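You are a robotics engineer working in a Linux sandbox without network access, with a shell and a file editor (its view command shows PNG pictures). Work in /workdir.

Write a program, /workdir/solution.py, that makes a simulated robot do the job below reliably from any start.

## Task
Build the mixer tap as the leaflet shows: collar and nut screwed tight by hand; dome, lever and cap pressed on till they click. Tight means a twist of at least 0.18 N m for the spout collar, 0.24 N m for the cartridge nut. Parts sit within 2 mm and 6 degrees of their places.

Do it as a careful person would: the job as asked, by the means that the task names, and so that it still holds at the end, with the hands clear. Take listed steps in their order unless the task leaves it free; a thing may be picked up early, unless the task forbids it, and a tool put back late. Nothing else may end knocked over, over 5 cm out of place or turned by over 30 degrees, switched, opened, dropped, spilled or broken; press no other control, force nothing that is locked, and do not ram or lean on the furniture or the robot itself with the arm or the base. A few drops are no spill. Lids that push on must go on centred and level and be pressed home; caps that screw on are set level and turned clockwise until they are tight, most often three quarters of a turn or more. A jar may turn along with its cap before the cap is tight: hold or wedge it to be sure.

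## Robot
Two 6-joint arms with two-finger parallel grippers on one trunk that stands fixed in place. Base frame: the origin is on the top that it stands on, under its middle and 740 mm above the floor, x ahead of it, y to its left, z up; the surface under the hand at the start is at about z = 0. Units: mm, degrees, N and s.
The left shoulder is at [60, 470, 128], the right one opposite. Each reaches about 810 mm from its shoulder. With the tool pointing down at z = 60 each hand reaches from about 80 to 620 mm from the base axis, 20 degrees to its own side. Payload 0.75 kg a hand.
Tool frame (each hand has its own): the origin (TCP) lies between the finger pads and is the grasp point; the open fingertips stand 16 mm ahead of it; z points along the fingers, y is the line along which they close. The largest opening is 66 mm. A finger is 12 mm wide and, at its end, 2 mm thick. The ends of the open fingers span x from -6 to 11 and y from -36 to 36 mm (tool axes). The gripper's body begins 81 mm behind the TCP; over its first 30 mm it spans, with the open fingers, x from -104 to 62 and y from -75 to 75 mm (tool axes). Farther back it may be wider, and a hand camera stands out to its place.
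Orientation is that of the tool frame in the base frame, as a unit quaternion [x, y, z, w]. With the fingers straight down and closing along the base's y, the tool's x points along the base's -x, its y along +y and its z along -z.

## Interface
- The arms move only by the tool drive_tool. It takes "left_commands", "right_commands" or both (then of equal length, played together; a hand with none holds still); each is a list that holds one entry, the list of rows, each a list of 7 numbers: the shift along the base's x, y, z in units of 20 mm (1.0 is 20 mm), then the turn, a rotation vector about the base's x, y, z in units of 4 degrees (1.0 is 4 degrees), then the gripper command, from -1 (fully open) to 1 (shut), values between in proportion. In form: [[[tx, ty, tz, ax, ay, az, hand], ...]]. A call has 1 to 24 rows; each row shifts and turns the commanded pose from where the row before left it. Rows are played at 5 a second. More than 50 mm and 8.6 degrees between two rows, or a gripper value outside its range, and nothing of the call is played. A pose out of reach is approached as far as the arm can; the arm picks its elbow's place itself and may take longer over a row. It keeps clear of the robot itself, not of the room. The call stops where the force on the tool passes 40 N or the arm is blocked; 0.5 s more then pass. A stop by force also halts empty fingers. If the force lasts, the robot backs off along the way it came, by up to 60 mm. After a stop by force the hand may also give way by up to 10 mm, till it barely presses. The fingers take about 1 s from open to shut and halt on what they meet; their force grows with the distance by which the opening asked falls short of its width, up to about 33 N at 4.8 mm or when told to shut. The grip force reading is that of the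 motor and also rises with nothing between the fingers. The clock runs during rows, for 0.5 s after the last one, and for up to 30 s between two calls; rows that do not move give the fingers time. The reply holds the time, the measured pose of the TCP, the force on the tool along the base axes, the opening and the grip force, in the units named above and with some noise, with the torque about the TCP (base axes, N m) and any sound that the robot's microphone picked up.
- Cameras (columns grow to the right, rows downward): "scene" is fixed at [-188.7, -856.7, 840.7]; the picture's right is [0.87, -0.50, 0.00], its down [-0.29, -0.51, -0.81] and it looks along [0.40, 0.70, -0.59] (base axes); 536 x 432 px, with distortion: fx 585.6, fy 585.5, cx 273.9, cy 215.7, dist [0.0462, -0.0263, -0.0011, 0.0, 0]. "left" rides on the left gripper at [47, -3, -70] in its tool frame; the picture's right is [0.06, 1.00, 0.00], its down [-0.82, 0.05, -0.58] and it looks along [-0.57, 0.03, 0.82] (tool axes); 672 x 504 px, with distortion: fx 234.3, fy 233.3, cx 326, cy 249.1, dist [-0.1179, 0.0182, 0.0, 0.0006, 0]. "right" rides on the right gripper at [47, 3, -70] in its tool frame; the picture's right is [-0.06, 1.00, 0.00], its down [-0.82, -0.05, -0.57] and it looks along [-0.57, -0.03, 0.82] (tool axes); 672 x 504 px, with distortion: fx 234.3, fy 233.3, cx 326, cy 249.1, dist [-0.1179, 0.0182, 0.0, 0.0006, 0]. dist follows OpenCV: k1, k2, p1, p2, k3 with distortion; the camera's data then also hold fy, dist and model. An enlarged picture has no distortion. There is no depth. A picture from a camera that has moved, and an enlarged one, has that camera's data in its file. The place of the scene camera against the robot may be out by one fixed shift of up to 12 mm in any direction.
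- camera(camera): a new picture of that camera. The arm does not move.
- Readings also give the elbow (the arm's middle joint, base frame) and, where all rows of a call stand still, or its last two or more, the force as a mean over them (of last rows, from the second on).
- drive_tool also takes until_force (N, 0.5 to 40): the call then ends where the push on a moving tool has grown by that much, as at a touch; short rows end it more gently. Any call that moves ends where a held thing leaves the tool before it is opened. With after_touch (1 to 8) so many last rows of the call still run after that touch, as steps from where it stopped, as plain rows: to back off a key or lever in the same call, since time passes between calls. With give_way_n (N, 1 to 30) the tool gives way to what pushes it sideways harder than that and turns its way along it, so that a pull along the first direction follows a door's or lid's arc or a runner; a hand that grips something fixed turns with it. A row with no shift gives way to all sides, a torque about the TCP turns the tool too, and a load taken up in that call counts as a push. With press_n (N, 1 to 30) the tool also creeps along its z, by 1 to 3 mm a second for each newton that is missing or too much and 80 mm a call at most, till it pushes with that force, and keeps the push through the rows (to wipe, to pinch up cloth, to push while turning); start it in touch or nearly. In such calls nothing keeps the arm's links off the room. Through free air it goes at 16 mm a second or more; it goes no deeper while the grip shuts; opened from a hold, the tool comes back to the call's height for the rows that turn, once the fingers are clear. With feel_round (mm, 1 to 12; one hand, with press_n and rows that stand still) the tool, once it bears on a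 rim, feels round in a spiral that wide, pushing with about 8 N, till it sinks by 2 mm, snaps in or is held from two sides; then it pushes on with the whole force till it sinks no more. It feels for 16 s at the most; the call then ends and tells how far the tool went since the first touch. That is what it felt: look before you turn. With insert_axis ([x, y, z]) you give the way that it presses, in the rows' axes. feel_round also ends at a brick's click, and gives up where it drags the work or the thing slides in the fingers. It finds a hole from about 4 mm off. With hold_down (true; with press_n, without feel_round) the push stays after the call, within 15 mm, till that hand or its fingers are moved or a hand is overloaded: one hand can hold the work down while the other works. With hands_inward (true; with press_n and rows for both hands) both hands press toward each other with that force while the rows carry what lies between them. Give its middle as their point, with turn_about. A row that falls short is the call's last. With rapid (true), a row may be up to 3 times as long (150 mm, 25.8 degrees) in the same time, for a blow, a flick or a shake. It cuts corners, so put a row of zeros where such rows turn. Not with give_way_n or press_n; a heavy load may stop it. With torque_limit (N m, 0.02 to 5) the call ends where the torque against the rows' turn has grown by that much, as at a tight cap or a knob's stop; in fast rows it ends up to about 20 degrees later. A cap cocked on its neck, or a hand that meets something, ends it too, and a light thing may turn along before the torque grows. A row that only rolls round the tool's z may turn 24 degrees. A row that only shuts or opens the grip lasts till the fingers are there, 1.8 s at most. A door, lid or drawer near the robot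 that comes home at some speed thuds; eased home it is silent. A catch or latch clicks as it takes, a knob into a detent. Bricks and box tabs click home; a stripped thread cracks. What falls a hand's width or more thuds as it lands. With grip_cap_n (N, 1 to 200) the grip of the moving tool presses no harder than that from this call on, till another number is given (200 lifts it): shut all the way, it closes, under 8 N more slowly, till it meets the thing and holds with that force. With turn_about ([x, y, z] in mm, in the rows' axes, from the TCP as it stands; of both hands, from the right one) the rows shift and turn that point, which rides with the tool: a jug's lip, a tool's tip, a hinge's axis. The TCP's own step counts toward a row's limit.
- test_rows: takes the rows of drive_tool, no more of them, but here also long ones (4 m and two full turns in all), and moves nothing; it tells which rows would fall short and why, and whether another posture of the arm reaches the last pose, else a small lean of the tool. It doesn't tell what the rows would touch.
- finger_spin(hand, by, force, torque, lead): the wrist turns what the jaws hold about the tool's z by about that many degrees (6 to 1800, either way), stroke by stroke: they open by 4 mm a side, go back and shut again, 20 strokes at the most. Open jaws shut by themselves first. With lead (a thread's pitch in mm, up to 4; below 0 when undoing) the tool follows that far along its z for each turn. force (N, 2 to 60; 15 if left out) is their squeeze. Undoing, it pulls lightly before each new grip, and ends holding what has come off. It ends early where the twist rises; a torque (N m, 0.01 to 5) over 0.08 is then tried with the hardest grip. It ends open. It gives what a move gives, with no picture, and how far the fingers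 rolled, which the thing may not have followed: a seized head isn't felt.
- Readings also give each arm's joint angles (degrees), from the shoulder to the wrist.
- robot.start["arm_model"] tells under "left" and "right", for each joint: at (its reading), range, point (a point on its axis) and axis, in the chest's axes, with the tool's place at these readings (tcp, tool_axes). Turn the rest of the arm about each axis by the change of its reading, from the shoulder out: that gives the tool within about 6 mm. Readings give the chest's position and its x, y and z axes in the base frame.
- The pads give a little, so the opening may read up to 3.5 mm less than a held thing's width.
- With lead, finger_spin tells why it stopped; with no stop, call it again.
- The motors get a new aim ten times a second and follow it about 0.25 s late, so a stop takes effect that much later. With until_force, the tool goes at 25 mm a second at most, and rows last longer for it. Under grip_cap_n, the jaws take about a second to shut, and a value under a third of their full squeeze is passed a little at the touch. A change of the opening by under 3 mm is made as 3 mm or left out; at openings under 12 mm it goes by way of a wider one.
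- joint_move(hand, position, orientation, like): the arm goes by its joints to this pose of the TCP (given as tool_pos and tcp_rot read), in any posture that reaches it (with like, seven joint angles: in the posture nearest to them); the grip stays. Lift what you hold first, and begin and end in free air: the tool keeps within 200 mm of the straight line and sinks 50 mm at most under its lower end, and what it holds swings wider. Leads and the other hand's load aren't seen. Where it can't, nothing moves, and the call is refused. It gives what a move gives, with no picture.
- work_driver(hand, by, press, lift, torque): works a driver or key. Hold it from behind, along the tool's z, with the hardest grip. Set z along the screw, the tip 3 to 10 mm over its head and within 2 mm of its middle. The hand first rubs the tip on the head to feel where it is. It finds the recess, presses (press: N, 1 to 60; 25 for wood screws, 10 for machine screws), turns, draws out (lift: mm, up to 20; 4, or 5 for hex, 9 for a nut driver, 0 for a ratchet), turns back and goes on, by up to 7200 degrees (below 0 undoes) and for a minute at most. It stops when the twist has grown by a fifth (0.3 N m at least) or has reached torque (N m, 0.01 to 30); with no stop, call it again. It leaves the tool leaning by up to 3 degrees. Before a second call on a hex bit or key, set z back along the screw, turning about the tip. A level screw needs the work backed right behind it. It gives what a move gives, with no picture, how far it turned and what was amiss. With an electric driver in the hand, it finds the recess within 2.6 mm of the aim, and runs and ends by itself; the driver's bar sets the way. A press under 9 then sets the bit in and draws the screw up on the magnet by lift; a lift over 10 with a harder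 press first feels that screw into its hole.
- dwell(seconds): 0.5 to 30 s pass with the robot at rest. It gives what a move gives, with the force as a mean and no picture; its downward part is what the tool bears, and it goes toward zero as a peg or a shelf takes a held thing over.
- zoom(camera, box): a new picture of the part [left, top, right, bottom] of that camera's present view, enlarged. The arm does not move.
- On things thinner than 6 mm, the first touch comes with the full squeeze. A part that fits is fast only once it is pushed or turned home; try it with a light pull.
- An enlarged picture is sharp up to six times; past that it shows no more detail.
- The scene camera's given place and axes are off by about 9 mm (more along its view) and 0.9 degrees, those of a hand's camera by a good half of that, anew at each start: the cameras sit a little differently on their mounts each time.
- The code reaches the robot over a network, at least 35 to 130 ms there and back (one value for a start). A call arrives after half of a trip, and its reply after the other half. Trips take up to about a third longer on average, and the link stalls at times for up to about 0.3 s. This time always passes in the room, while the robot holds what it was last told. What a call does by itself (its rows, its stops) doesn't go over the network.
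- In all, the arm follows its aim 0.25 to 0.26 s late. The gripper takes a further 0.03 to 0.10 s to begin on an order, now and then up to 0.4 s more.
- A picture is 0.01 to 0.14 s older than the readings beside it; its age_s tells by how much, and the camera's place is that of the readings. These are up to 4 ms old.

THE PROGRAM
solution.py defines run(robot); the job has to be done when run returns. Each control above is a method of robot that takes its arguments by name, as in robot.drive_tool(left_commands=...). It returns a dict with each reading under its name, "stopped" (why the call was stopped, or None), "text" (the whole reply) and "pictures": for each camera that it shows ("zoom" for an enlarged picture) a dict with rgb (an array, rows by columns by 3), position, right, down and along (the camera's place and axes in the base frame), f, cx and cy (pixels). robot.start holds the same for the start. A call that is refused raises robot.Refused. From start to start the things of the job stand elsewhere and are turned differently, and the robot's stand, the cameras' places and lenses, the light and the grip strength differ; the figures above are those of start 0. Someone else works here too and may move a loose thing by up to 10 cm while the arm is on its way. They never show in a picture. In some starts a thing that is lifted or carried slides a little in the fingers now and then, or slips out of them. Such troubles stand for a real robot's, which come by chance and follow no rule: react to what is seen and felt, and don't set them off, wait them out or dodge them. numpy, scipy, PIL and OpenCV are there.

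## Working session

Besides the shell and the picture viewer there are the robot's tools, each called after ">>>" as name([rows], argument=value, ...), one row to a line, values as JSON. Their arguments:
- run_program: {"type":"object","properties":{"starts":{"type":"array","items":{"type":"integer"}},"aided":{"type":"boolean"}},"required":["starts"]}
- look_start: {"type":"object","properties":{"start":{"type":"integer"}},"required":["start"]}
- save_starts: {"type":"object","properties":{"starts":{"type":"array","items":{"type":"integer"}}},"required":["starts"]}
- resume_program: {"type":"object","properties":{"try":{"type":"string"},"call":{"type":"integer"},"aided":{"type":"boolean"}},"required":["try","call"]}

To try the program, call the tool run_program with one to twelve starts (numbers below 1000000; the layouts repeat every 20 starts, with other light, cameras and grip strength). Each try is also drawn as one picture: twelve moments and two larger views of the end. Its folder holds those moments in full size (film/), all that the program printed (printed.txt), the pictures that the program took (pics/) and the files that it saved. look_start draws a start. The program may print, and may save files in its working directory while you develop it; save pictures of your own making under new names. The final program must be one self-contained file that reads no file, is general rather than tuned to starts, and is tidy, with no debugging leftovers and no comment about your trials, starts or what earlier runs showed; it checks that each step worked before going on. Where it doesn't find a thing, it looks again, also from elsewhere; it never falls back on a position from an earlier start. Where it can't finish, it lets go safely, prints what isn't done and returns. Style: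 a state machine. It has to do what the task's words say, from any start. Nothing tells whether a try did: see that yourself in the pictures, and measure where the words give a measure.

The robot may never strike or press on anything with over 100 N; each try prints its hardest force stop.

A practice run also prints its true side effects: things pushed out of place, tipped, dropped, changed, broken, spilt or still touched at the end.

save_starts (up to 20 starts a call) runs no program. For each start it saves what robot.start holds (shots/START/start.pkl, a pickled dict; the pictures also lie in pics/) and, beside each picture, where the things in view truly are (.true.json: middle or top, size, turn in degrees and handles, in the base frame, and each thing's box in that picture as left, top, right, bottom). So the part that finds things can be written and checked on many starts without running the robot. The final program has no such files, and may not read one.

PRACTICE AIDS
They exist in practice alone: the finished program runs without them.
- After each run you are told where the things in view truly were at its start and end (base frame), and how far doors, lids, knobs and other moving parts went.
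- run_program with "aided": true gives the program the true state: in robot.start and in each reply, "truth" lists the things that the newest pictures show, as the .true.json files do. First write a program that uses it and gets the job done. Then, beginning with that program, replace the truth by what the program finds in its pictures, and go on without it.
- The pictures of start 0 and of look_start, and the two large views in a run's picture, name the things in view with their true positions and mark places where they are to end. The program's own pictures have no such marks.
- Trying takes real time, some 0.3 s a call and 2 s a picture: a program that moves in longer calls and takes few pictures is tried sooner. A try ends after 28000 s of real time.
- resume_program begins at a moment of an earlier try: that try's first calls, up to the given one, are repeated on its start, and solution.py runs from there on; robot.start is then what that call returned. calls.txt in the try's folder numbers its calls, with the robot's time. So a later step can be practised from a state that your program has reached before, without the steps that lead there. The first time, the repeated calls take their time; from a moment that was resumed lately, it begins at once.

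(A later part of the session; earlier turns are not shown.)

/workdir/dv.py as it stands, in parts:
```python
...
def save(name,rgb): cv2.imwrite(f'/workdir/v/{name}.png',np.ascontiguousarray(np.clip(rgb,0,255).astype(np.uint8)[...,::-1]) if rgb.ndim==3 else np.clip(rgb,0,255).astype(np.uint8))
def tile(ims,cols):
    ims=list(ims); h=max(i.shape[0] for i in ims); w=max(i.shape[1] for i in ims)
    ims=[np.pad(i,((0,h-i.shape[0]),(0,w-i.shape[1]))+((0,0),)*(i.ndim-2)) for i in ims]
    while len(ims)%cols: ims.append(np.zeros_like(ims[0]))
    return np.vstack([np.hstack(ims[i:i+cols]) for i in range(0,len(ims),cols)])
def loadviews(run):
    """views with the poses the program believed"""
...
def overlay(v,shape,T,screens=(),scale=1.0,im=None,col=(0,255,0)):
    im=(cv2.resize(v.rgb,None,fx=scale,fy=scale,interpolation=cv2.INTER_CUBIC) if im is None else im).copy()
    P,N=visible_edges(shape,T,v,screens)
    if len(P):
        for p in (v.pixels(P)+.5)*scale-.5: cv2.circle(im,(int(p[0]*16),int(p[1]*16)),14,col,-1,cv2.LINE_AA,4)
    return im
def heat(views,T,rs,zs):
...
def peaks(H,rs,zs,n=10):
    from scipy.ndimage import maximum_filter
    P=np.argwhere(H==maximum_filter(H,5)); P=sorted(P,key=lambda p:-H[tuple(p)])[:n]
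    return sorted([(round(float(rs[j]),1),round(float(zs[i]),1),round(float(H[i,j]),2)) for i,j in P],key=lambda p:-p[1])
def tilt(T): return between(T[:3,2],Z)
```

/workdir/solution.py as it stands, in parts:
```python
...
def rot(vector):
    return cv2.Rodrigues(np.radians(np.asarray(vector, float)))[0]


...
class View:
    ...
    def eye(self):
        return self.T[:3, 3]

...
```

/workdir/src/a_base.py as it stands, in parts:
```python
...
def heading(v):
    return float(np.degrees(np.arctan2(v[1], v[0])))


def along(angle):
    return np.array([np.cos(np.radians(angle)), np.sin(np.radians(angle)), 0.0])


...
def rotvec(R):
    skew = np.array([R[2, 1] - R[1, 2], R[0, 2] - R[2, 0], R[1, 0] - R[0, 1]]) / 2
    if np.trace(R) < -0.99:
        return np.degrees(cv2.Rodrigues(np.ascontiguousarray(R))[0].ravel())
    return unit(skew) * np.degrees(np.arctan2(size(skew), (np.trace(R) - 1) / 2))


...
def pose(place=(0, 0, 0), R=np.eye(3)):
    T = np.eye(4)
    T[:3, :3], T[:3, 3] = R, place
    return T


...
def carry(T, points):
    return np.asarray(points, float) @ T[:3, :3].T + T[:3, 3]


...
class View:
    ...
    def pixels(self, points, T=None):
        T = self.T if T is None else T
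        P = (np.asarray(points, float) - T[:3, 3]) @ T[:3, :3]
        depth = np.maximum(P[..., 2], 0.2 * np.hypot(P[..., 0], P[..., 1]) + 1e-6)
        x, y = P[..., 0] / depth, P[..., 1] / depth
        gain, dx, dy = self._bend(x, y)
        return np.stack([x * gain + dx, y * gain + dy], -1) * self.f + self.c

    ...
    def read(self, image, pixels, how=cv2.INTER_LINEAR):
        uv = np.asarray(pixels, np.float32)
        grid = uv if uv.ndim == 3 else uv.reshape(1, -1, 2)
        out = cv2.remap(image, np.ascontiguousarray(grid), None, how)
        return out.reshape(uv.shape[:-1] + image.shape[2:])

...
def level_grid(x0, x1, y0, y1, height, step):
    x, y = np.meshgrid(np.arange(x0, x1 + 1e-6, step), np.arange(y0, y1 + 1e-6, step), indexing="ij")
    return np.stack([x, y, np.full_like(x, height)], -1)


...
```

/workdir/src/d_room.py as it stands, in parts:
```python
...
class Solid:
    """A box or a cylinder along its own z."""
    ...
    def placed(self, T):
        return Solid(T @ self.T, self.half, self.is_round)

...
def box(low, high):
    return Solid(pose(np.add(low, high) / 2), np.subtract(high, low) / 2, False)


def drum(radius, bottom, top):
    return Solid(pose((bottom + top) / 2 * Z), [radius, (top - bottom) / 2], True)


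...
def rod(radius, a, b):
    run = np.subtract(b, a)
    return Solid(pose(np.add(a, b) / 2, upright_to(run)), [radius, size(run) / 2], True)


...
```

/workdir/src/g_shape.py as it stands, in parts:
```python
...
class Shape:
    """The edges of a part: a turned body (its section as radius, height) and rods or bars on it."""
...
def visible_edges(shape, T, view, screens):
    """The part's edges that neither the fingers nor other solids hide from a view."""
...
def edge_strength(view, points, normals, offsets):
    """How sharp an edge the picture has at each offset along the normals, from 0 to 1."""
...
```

View /workdir/v/a.png

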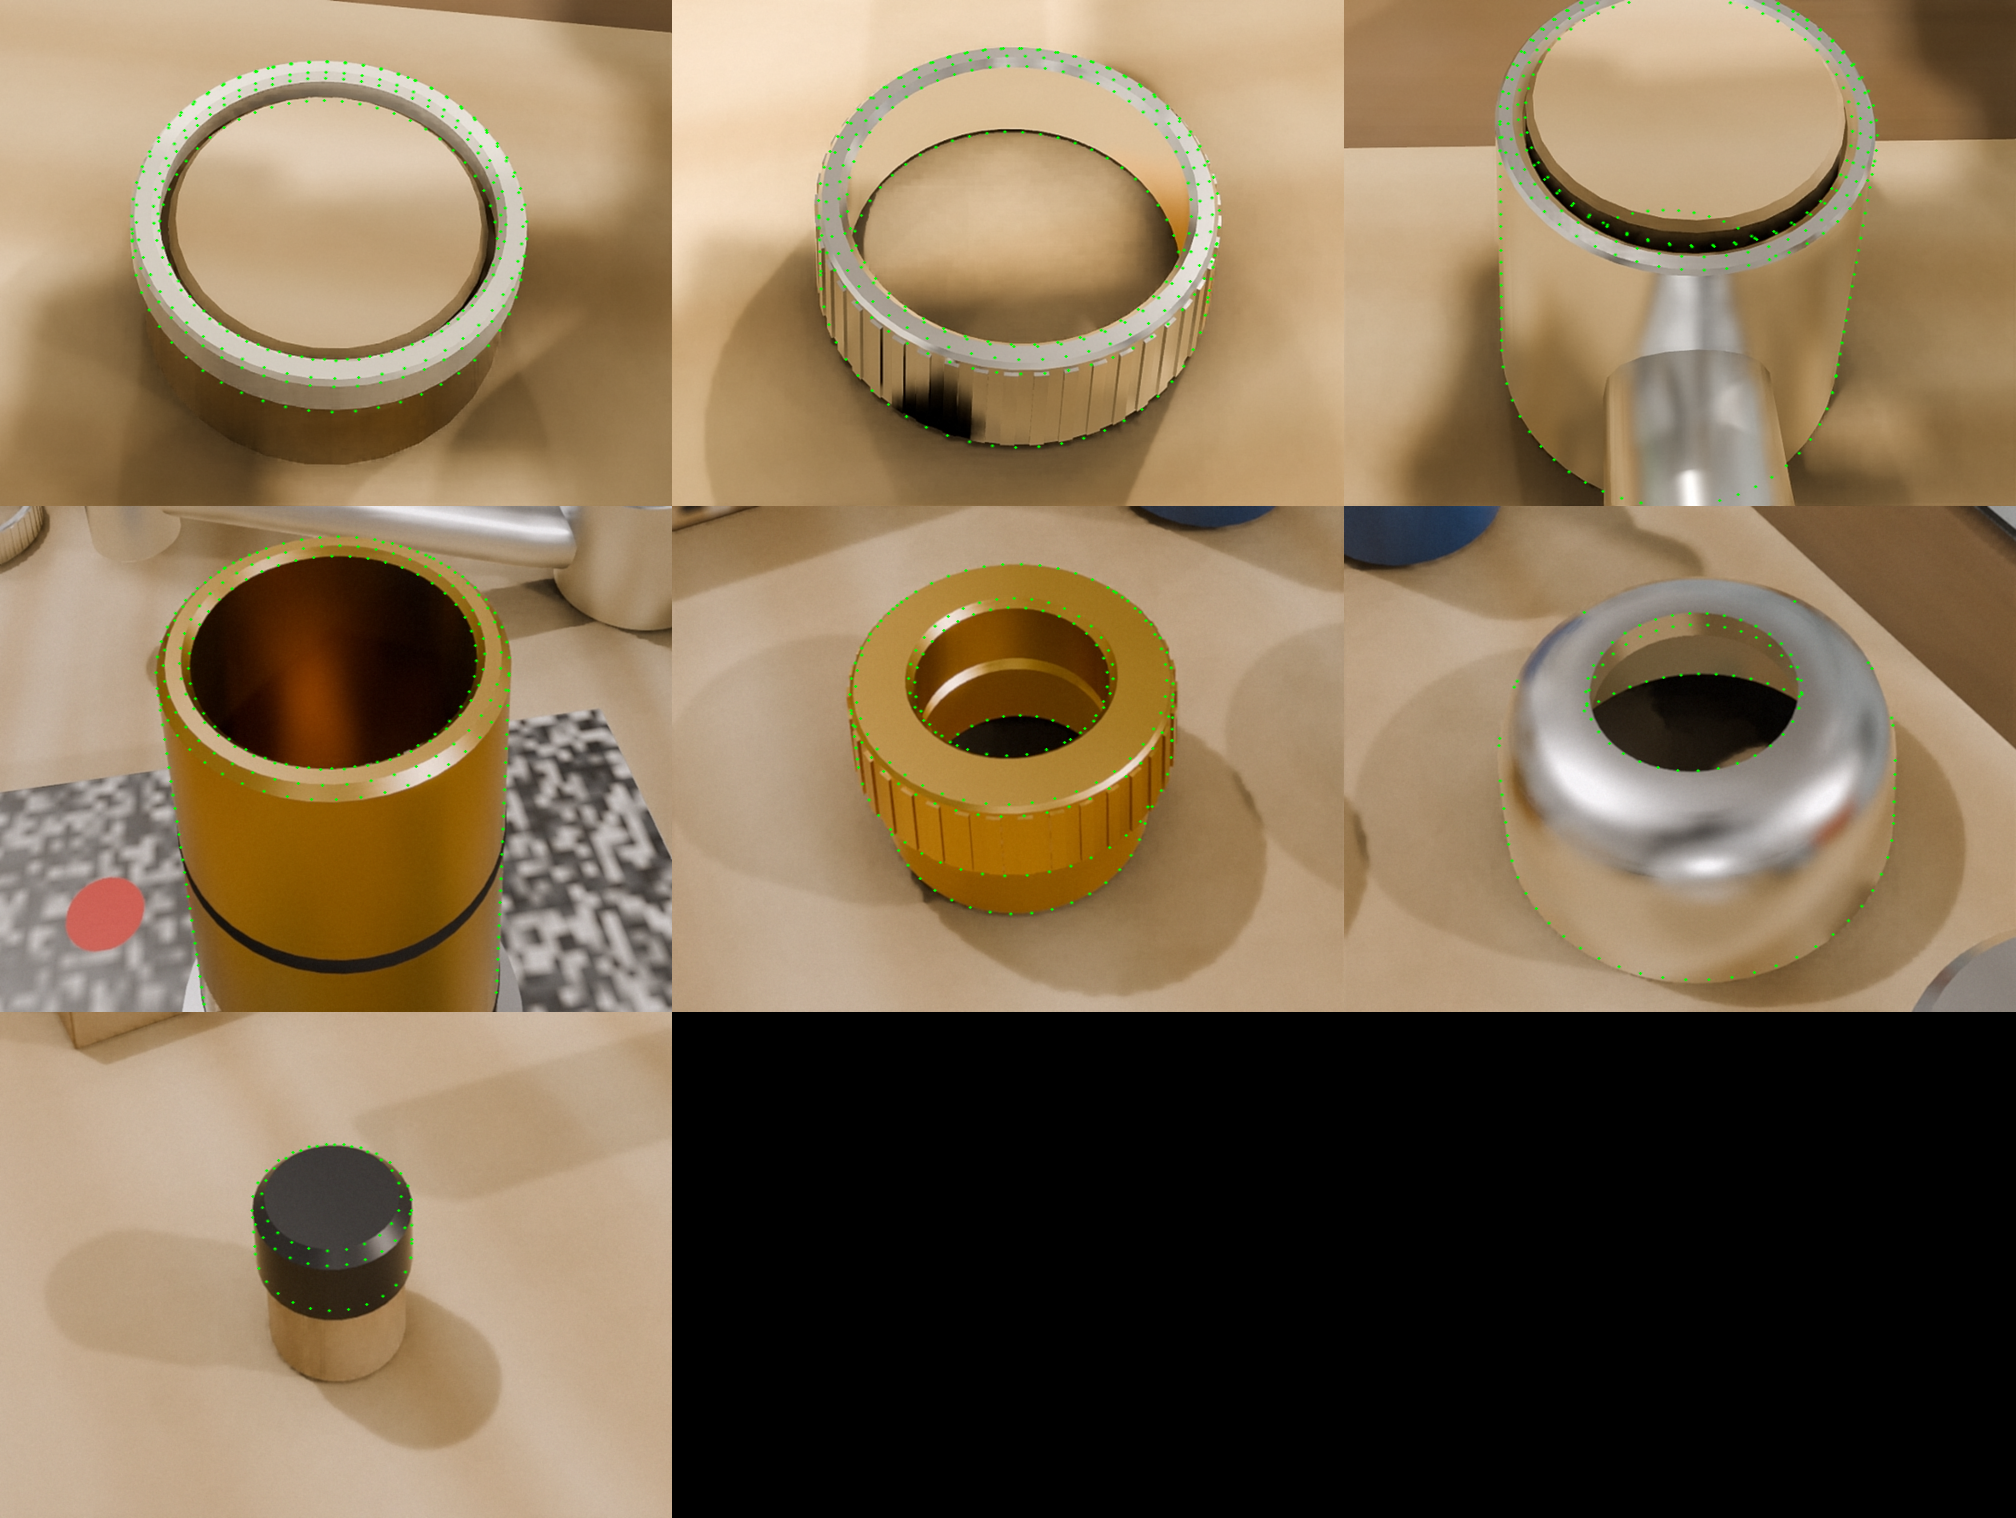

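```bash
cd /workdir && cat > t9.py <<'EOF'
from dv import *
from scipy.optimize import least_squares
log,V,o,S=loadviews('009')
print([t for t in log[0][2]['truth'] if t['name'] in('tap cartridge','tap lever')])
cart=Shape([(0,3),(17.5,3),(17.5,41),(16.7,42),(12,42),(12,67),(11.3,68),(0,68)],[box([-4.5,-4.5,68],[4.5,4.5,87])])
W=[V[i] for i in (101,103,107)]; best=None
for a in range(0,360,30):
    R=rot(10*along(a)); f=Fit(cart,W,pose(np.array([109,-118,54])-R@[0,0,43.5],R@rot(5*Z)),4)
    if best is None or f.score>best.score: best=f
f=Fit(cart,W,best.T); print(f.T,f.score,tilt(f.T),heading(f.T[:3,0]),heading(f.T[:3,2]))
rs=np.arange(8,20,.15)
for z0,z1 in((-4,10),(34,48),(60,74)):
    zs=np.arange(z0,z1,.15); print(peaks(heat(W,f.T,rs,zs),rs,zs,5))
for v in W:
    g=level_grid(-20,20,-20,20,42,.2); c=v.read(v.rgb,v.pixels(carry(f.T,g))).astype(float); m=(c[...,0]>1.8*c[...,1])&(c[...,0]>120); print(g[m].mean(0),np.sqrt(m.sum()*.04/np.pi))
ims=[overlay(v,cart,f.T)[::-1,::-1] for v in W]
lever=Shape([(0,0),(19,0),(19,25),(18,26),(5,26),(5,20),(0,20)],[Solid(pose([-58,0,28],rot(9*Y)),[44,9,3],False)])
W=[V[i] for i in (126,128,132)]
hub=Shape(lever.section); f=Fit(hub,W,pose([120,-260,12]),4); print(f.T,f.score)
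rs=np.arange(2,22,.15); zs=np.arange(-3,34,.15); print(peaks(heat(W,f.T,rs,zs),rs,zs,8))
ims+=[overlay(v,lever,f.T)[::-1,::-1] for v in W]
sp=Shape([(22.4,0),(26,0),(26,47),(25,48),(23.4,48),(22.4,47)],[rod(11,[-26,0,24],[-148,0,65]),drum(14,40,84).placed(pose([-160,0,0]))])
ims+=[overlay(V[i],sp,pose([120.4,170.2,13.3],rot(-2*Y)))[::-1,::-1] for i in (229,231,234)]
save('a',tile(ims,3))
EOF
python t9.py
```

```text
[{'name': 'tap cartridge', 'centre': [479.0, -133.0, 54.0], 'size': [35.0, 35.0, 87.0], 'yaw': 5.0, 'tilt': 10, 'foot_top_z': [8.0, 100.0]}, {'name': 'tap lever', 'centre': [447.0, -275.0, 32.0], 'size': [38.0, 122.0, 41.0], 'yaw': -90.0, 'tilt': 2, 'foot_top_z': [8.0, 55.0]}]
[[   0.99   -0.1     0.    109.03]
 [   0.1     0.98   -0.18 -108.88]
 [   0.02    0.18    0.98    7.37]
 [   0.      0.      0.      1.  ]] 0.4793424904336176 10.550457552469599 5.818764448813712 -88.95313579762612
[(17.9, 8.4, 0.48), (17.8, 8.0, 0.48), (17.6, 5.9, 0.44), (14.0, -1.0, 0.29), (16.7, -1.3, 0.3)]
[(12.4, 42.8, 0.53), (17.6, 42.5, 0.6), (11.9, 38.6, 0.35), (17.8, 35.0, 0.33), (17.9, 34.1, 0.32)]
[(11.2, 67.9, 0.32), (12.1, 66.7, 0.6), (12.5, 61.5, 0.26), (12.5, 60.6, 0.26), (12.5, 60.0, 0.26)]
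[-14.79   0.24  42.  ] 2.4644172999690466
[-14.61   0.68  42.  ] 2.4253590861306398
[-13.5    0.28  42.  ] 2.4174717186214187
[[   1.     -0.     -0.05  120.85]
 [   0.      1.      0.   -260.13]
 [   0.05   -0.      1.     12.12]
 [   0.      0.      0.      1.  ]] 0.43985439010588645
[(2.1, 28.0, 0.5), (4.1, 27.0, 0.59), (4.8, 26.7, 0.66), (17.0, 26.7, 0.6), (3.6, 25.5, 0.53), (2.1, 25.0, 0.51), (19.1, 24.7, 0.63), (3.9, 23.1, 0.36)]
```

View /workdir/v/a.png

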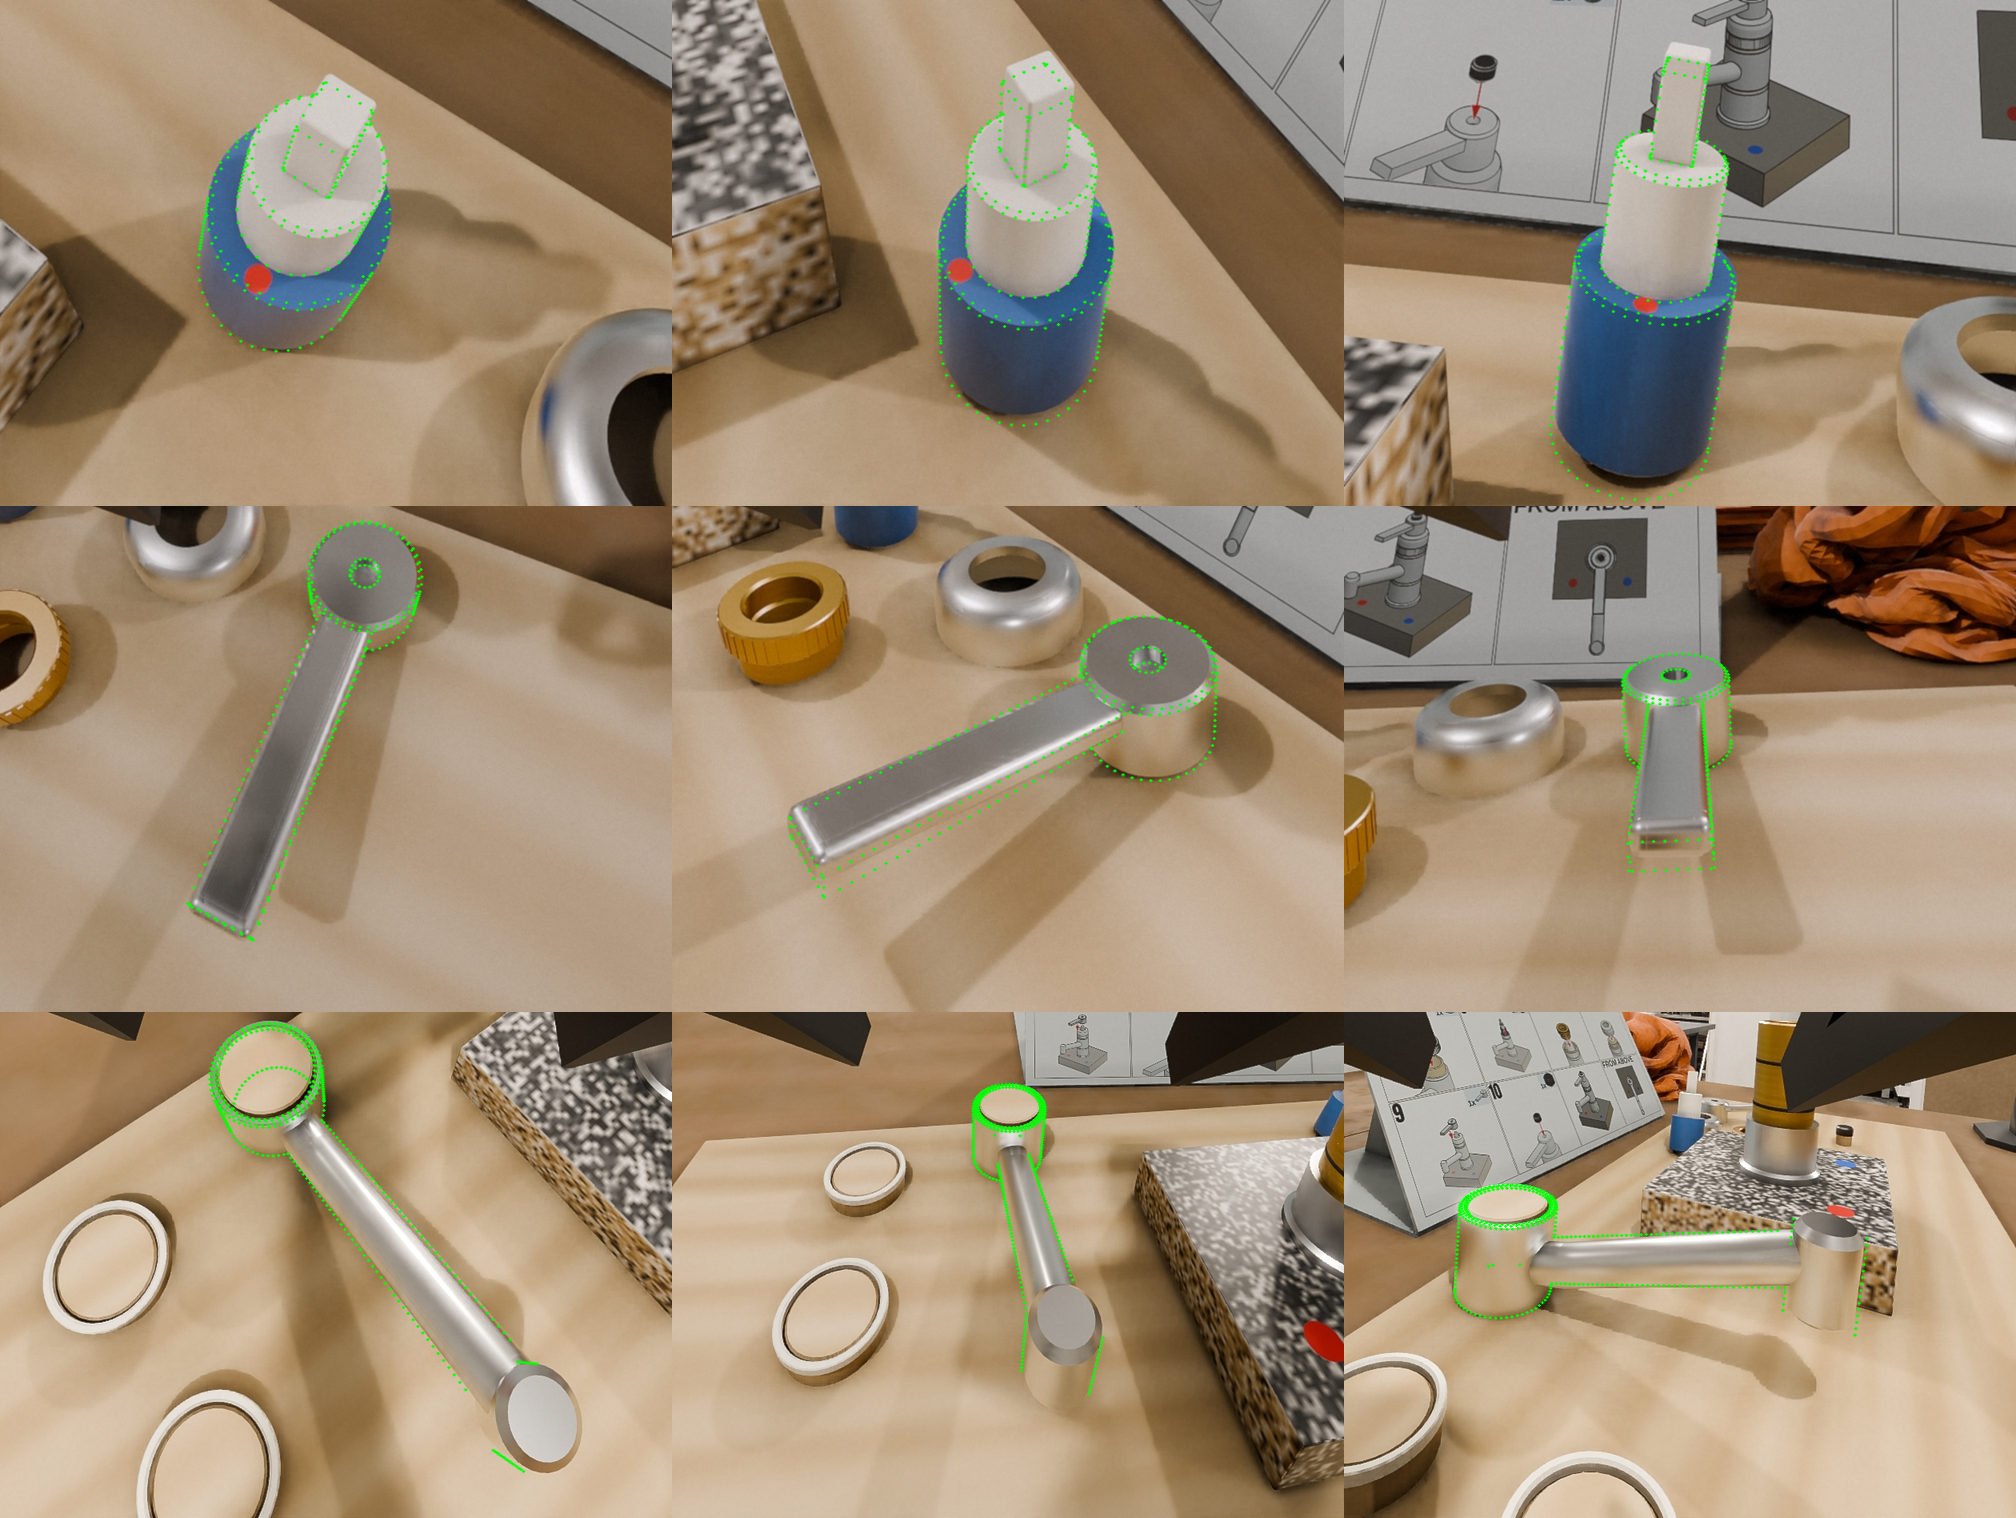

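```bash
cd /workdir && cat > t10.py <<'EOF'
from dv import *
from scipy.optimize import minimize
log,V,o,S=loadviews('009')
def sc(sh,W,T,w=0.3,extra=None):
    tot=[];off=np.arange(-1.5,1.51,.1)
    for v in W:
        P,N=visible_edges(sh,T,v,())
        if len(P)>3: tot.append((edge_strength(v,P,N,off)*np.exp(-.5*(off/w)**2)).sum(1)*.1/w/2.5)
    return np.concatenate(tot).mean()
def opt(make,x,W,T,name,steps=(1,.5,.25,.12),refit=True):
    x=np.array(x,float)
    for st in steps:
        if refit: T=Fit(make(x),W,T,1.5).T
        for i in range(len(x)):
            c=[sc(make(x+d*st*np.eye(len(x))[i]),W,T,max(.25,st*.7)) for d in(-2,-1,0,1,2)]; x[i]+=(np.argmax(c)-2)*st
    print(name,x,T[:3,3],rotvec(T[:3,:3]),sc(make(x),W,T)); return make(x),T
ims=[]
W=[V[i] for i in (101,103,107)]
T=pose([109,-109.5,10.8],rot(10.5*X)@rot(5.8*Z))
sh,T=opt(lambda x:Shape([(0,x[0]),(17.5,x[0]),(17.5,39),(12,39),(12,x[1]),(0,x[1])],[box([-x[2],-x[3],x[1]],[x[2],x[3],x[4]])]),[4.5,63.5,4.5,4.5,87],W,T,'cart')
ims.append(overlay(W[1],sh,T)[::-1,::-1])
W=[V[i] for i in (126,128,132)]
sh,T=opt(lambda x:Shape([(0,0),(19,0),(19,x[0]-2),(17,x[0]),(4.8,x[0]),(3.8,x[0]-1),(3.8,20),(0,20)],[Solid(pose([-x[1],0,x[2]],rot(x[3]*Y)),[44,x[4],x[5]],False)]),[26.5,58,30,10,8,3],W,pose([120.8,-260,12.1],rot(-2*Y)),'lever')
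ims.append(overlay(W[1],sh,T)[::-1,::-1])
W=[V[i] for i in (229,231,234)]; T=pose([120.2,170.1,13.3],rot(-1.7*Y))
sec=[(22.4,0),(26,0),(26,47),(25,48),(23.4,48),(22.4,47)]
sh,T=opt(lambda x:Shape(sec,[rod(x[0],[-26,0,x[1]],[-148,0,x[2]]),drum(x[3],40,80).placed(pose([-x[4],0,0]))]),[10,24,65,14,159],W,T,'spout',refit=False)
ims.append(overlay(W[2],sh,T)[::-1,::-1])
rs=np.arange(8,17,.15); zs=np.arange(36,90,.2); print(peaks(heat(W,T@pose([-159,0,0]),rs,zs),rs,zs,6))
W=[V[i] for i in (118,120,124)]
def dome(x):
    a=np.radians(np.arange(0,91,18)); return Shape([(x[2],0),(26,0)]+[(26-x[0]+x[0]*np.cos(t),20-x[0]+x[0]*np.sin(t)) for t in a]+[(x[1],20),(x[1],x[3]),(x[2],x[3])])
sh,T=opt(dome,[8,14,22,17.5],W,pose([118,-193,12]),'dome')
ims.append(overlay(W[1],sh,T)[::-1,::-1]); ims.append(overlay(W[0],sh,T)[::-1,::-1])
W=[V[i] for i in (109,112,115)]
sh,T=opt(lambda x:Shape([(12.4,0),(x[0],0),(x[0],x[1]),(20.6,x[1]),(20.6,21.2),(19.8,22),(13.4,22),(12.4,21)]),[17.6,11],W,pose([50.5,-159.5,11.7]),'nut')
ims.append(overlay(W[2],sh,T)[::-1,::-1])
save('a',tile(ims,3))
EOF
time python t10.py
```

```text
cart [ 4.75 63.37  4.25  4.38 87.  ] [ 108.52 -109.76   10.77] [10.4   0.24  5.14] 0.4998298975912326
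lever [26.5  58.37 29.   12.5   7.88  3.  ] [ 120.94 -260.     12.32] [ 0.35 -3.28 -0.32] 0.5963905001640554
spout [ 10.37  21.    65.49  12.87 160.5 ] [120.2 170.1  13.3] [ 0.  -1.7  0. ] 0.5953222887665195
[(10.9, 89.8, 0.52), (10.4, 86.8, 0.55), (13.1, 83.2, 0.54), (11.0, 83.0, 0.6), (13.4, 81.2, 0.52), (13.3, 78.2, 0.52)]
dome [ 6.62 13.12 21.   17.38] [ 118.1  -192.92   11.18] [-0.24  1.12 -0.01] 0.3317931407523941
nut [17.35 11.5 ] [  50.63 -159.59   11.59] [ 0.45 -0.41 -0.  ] 0.46290542302531673
real	0m57.431s
user	0m56.862s
sys	0m0.658s
```

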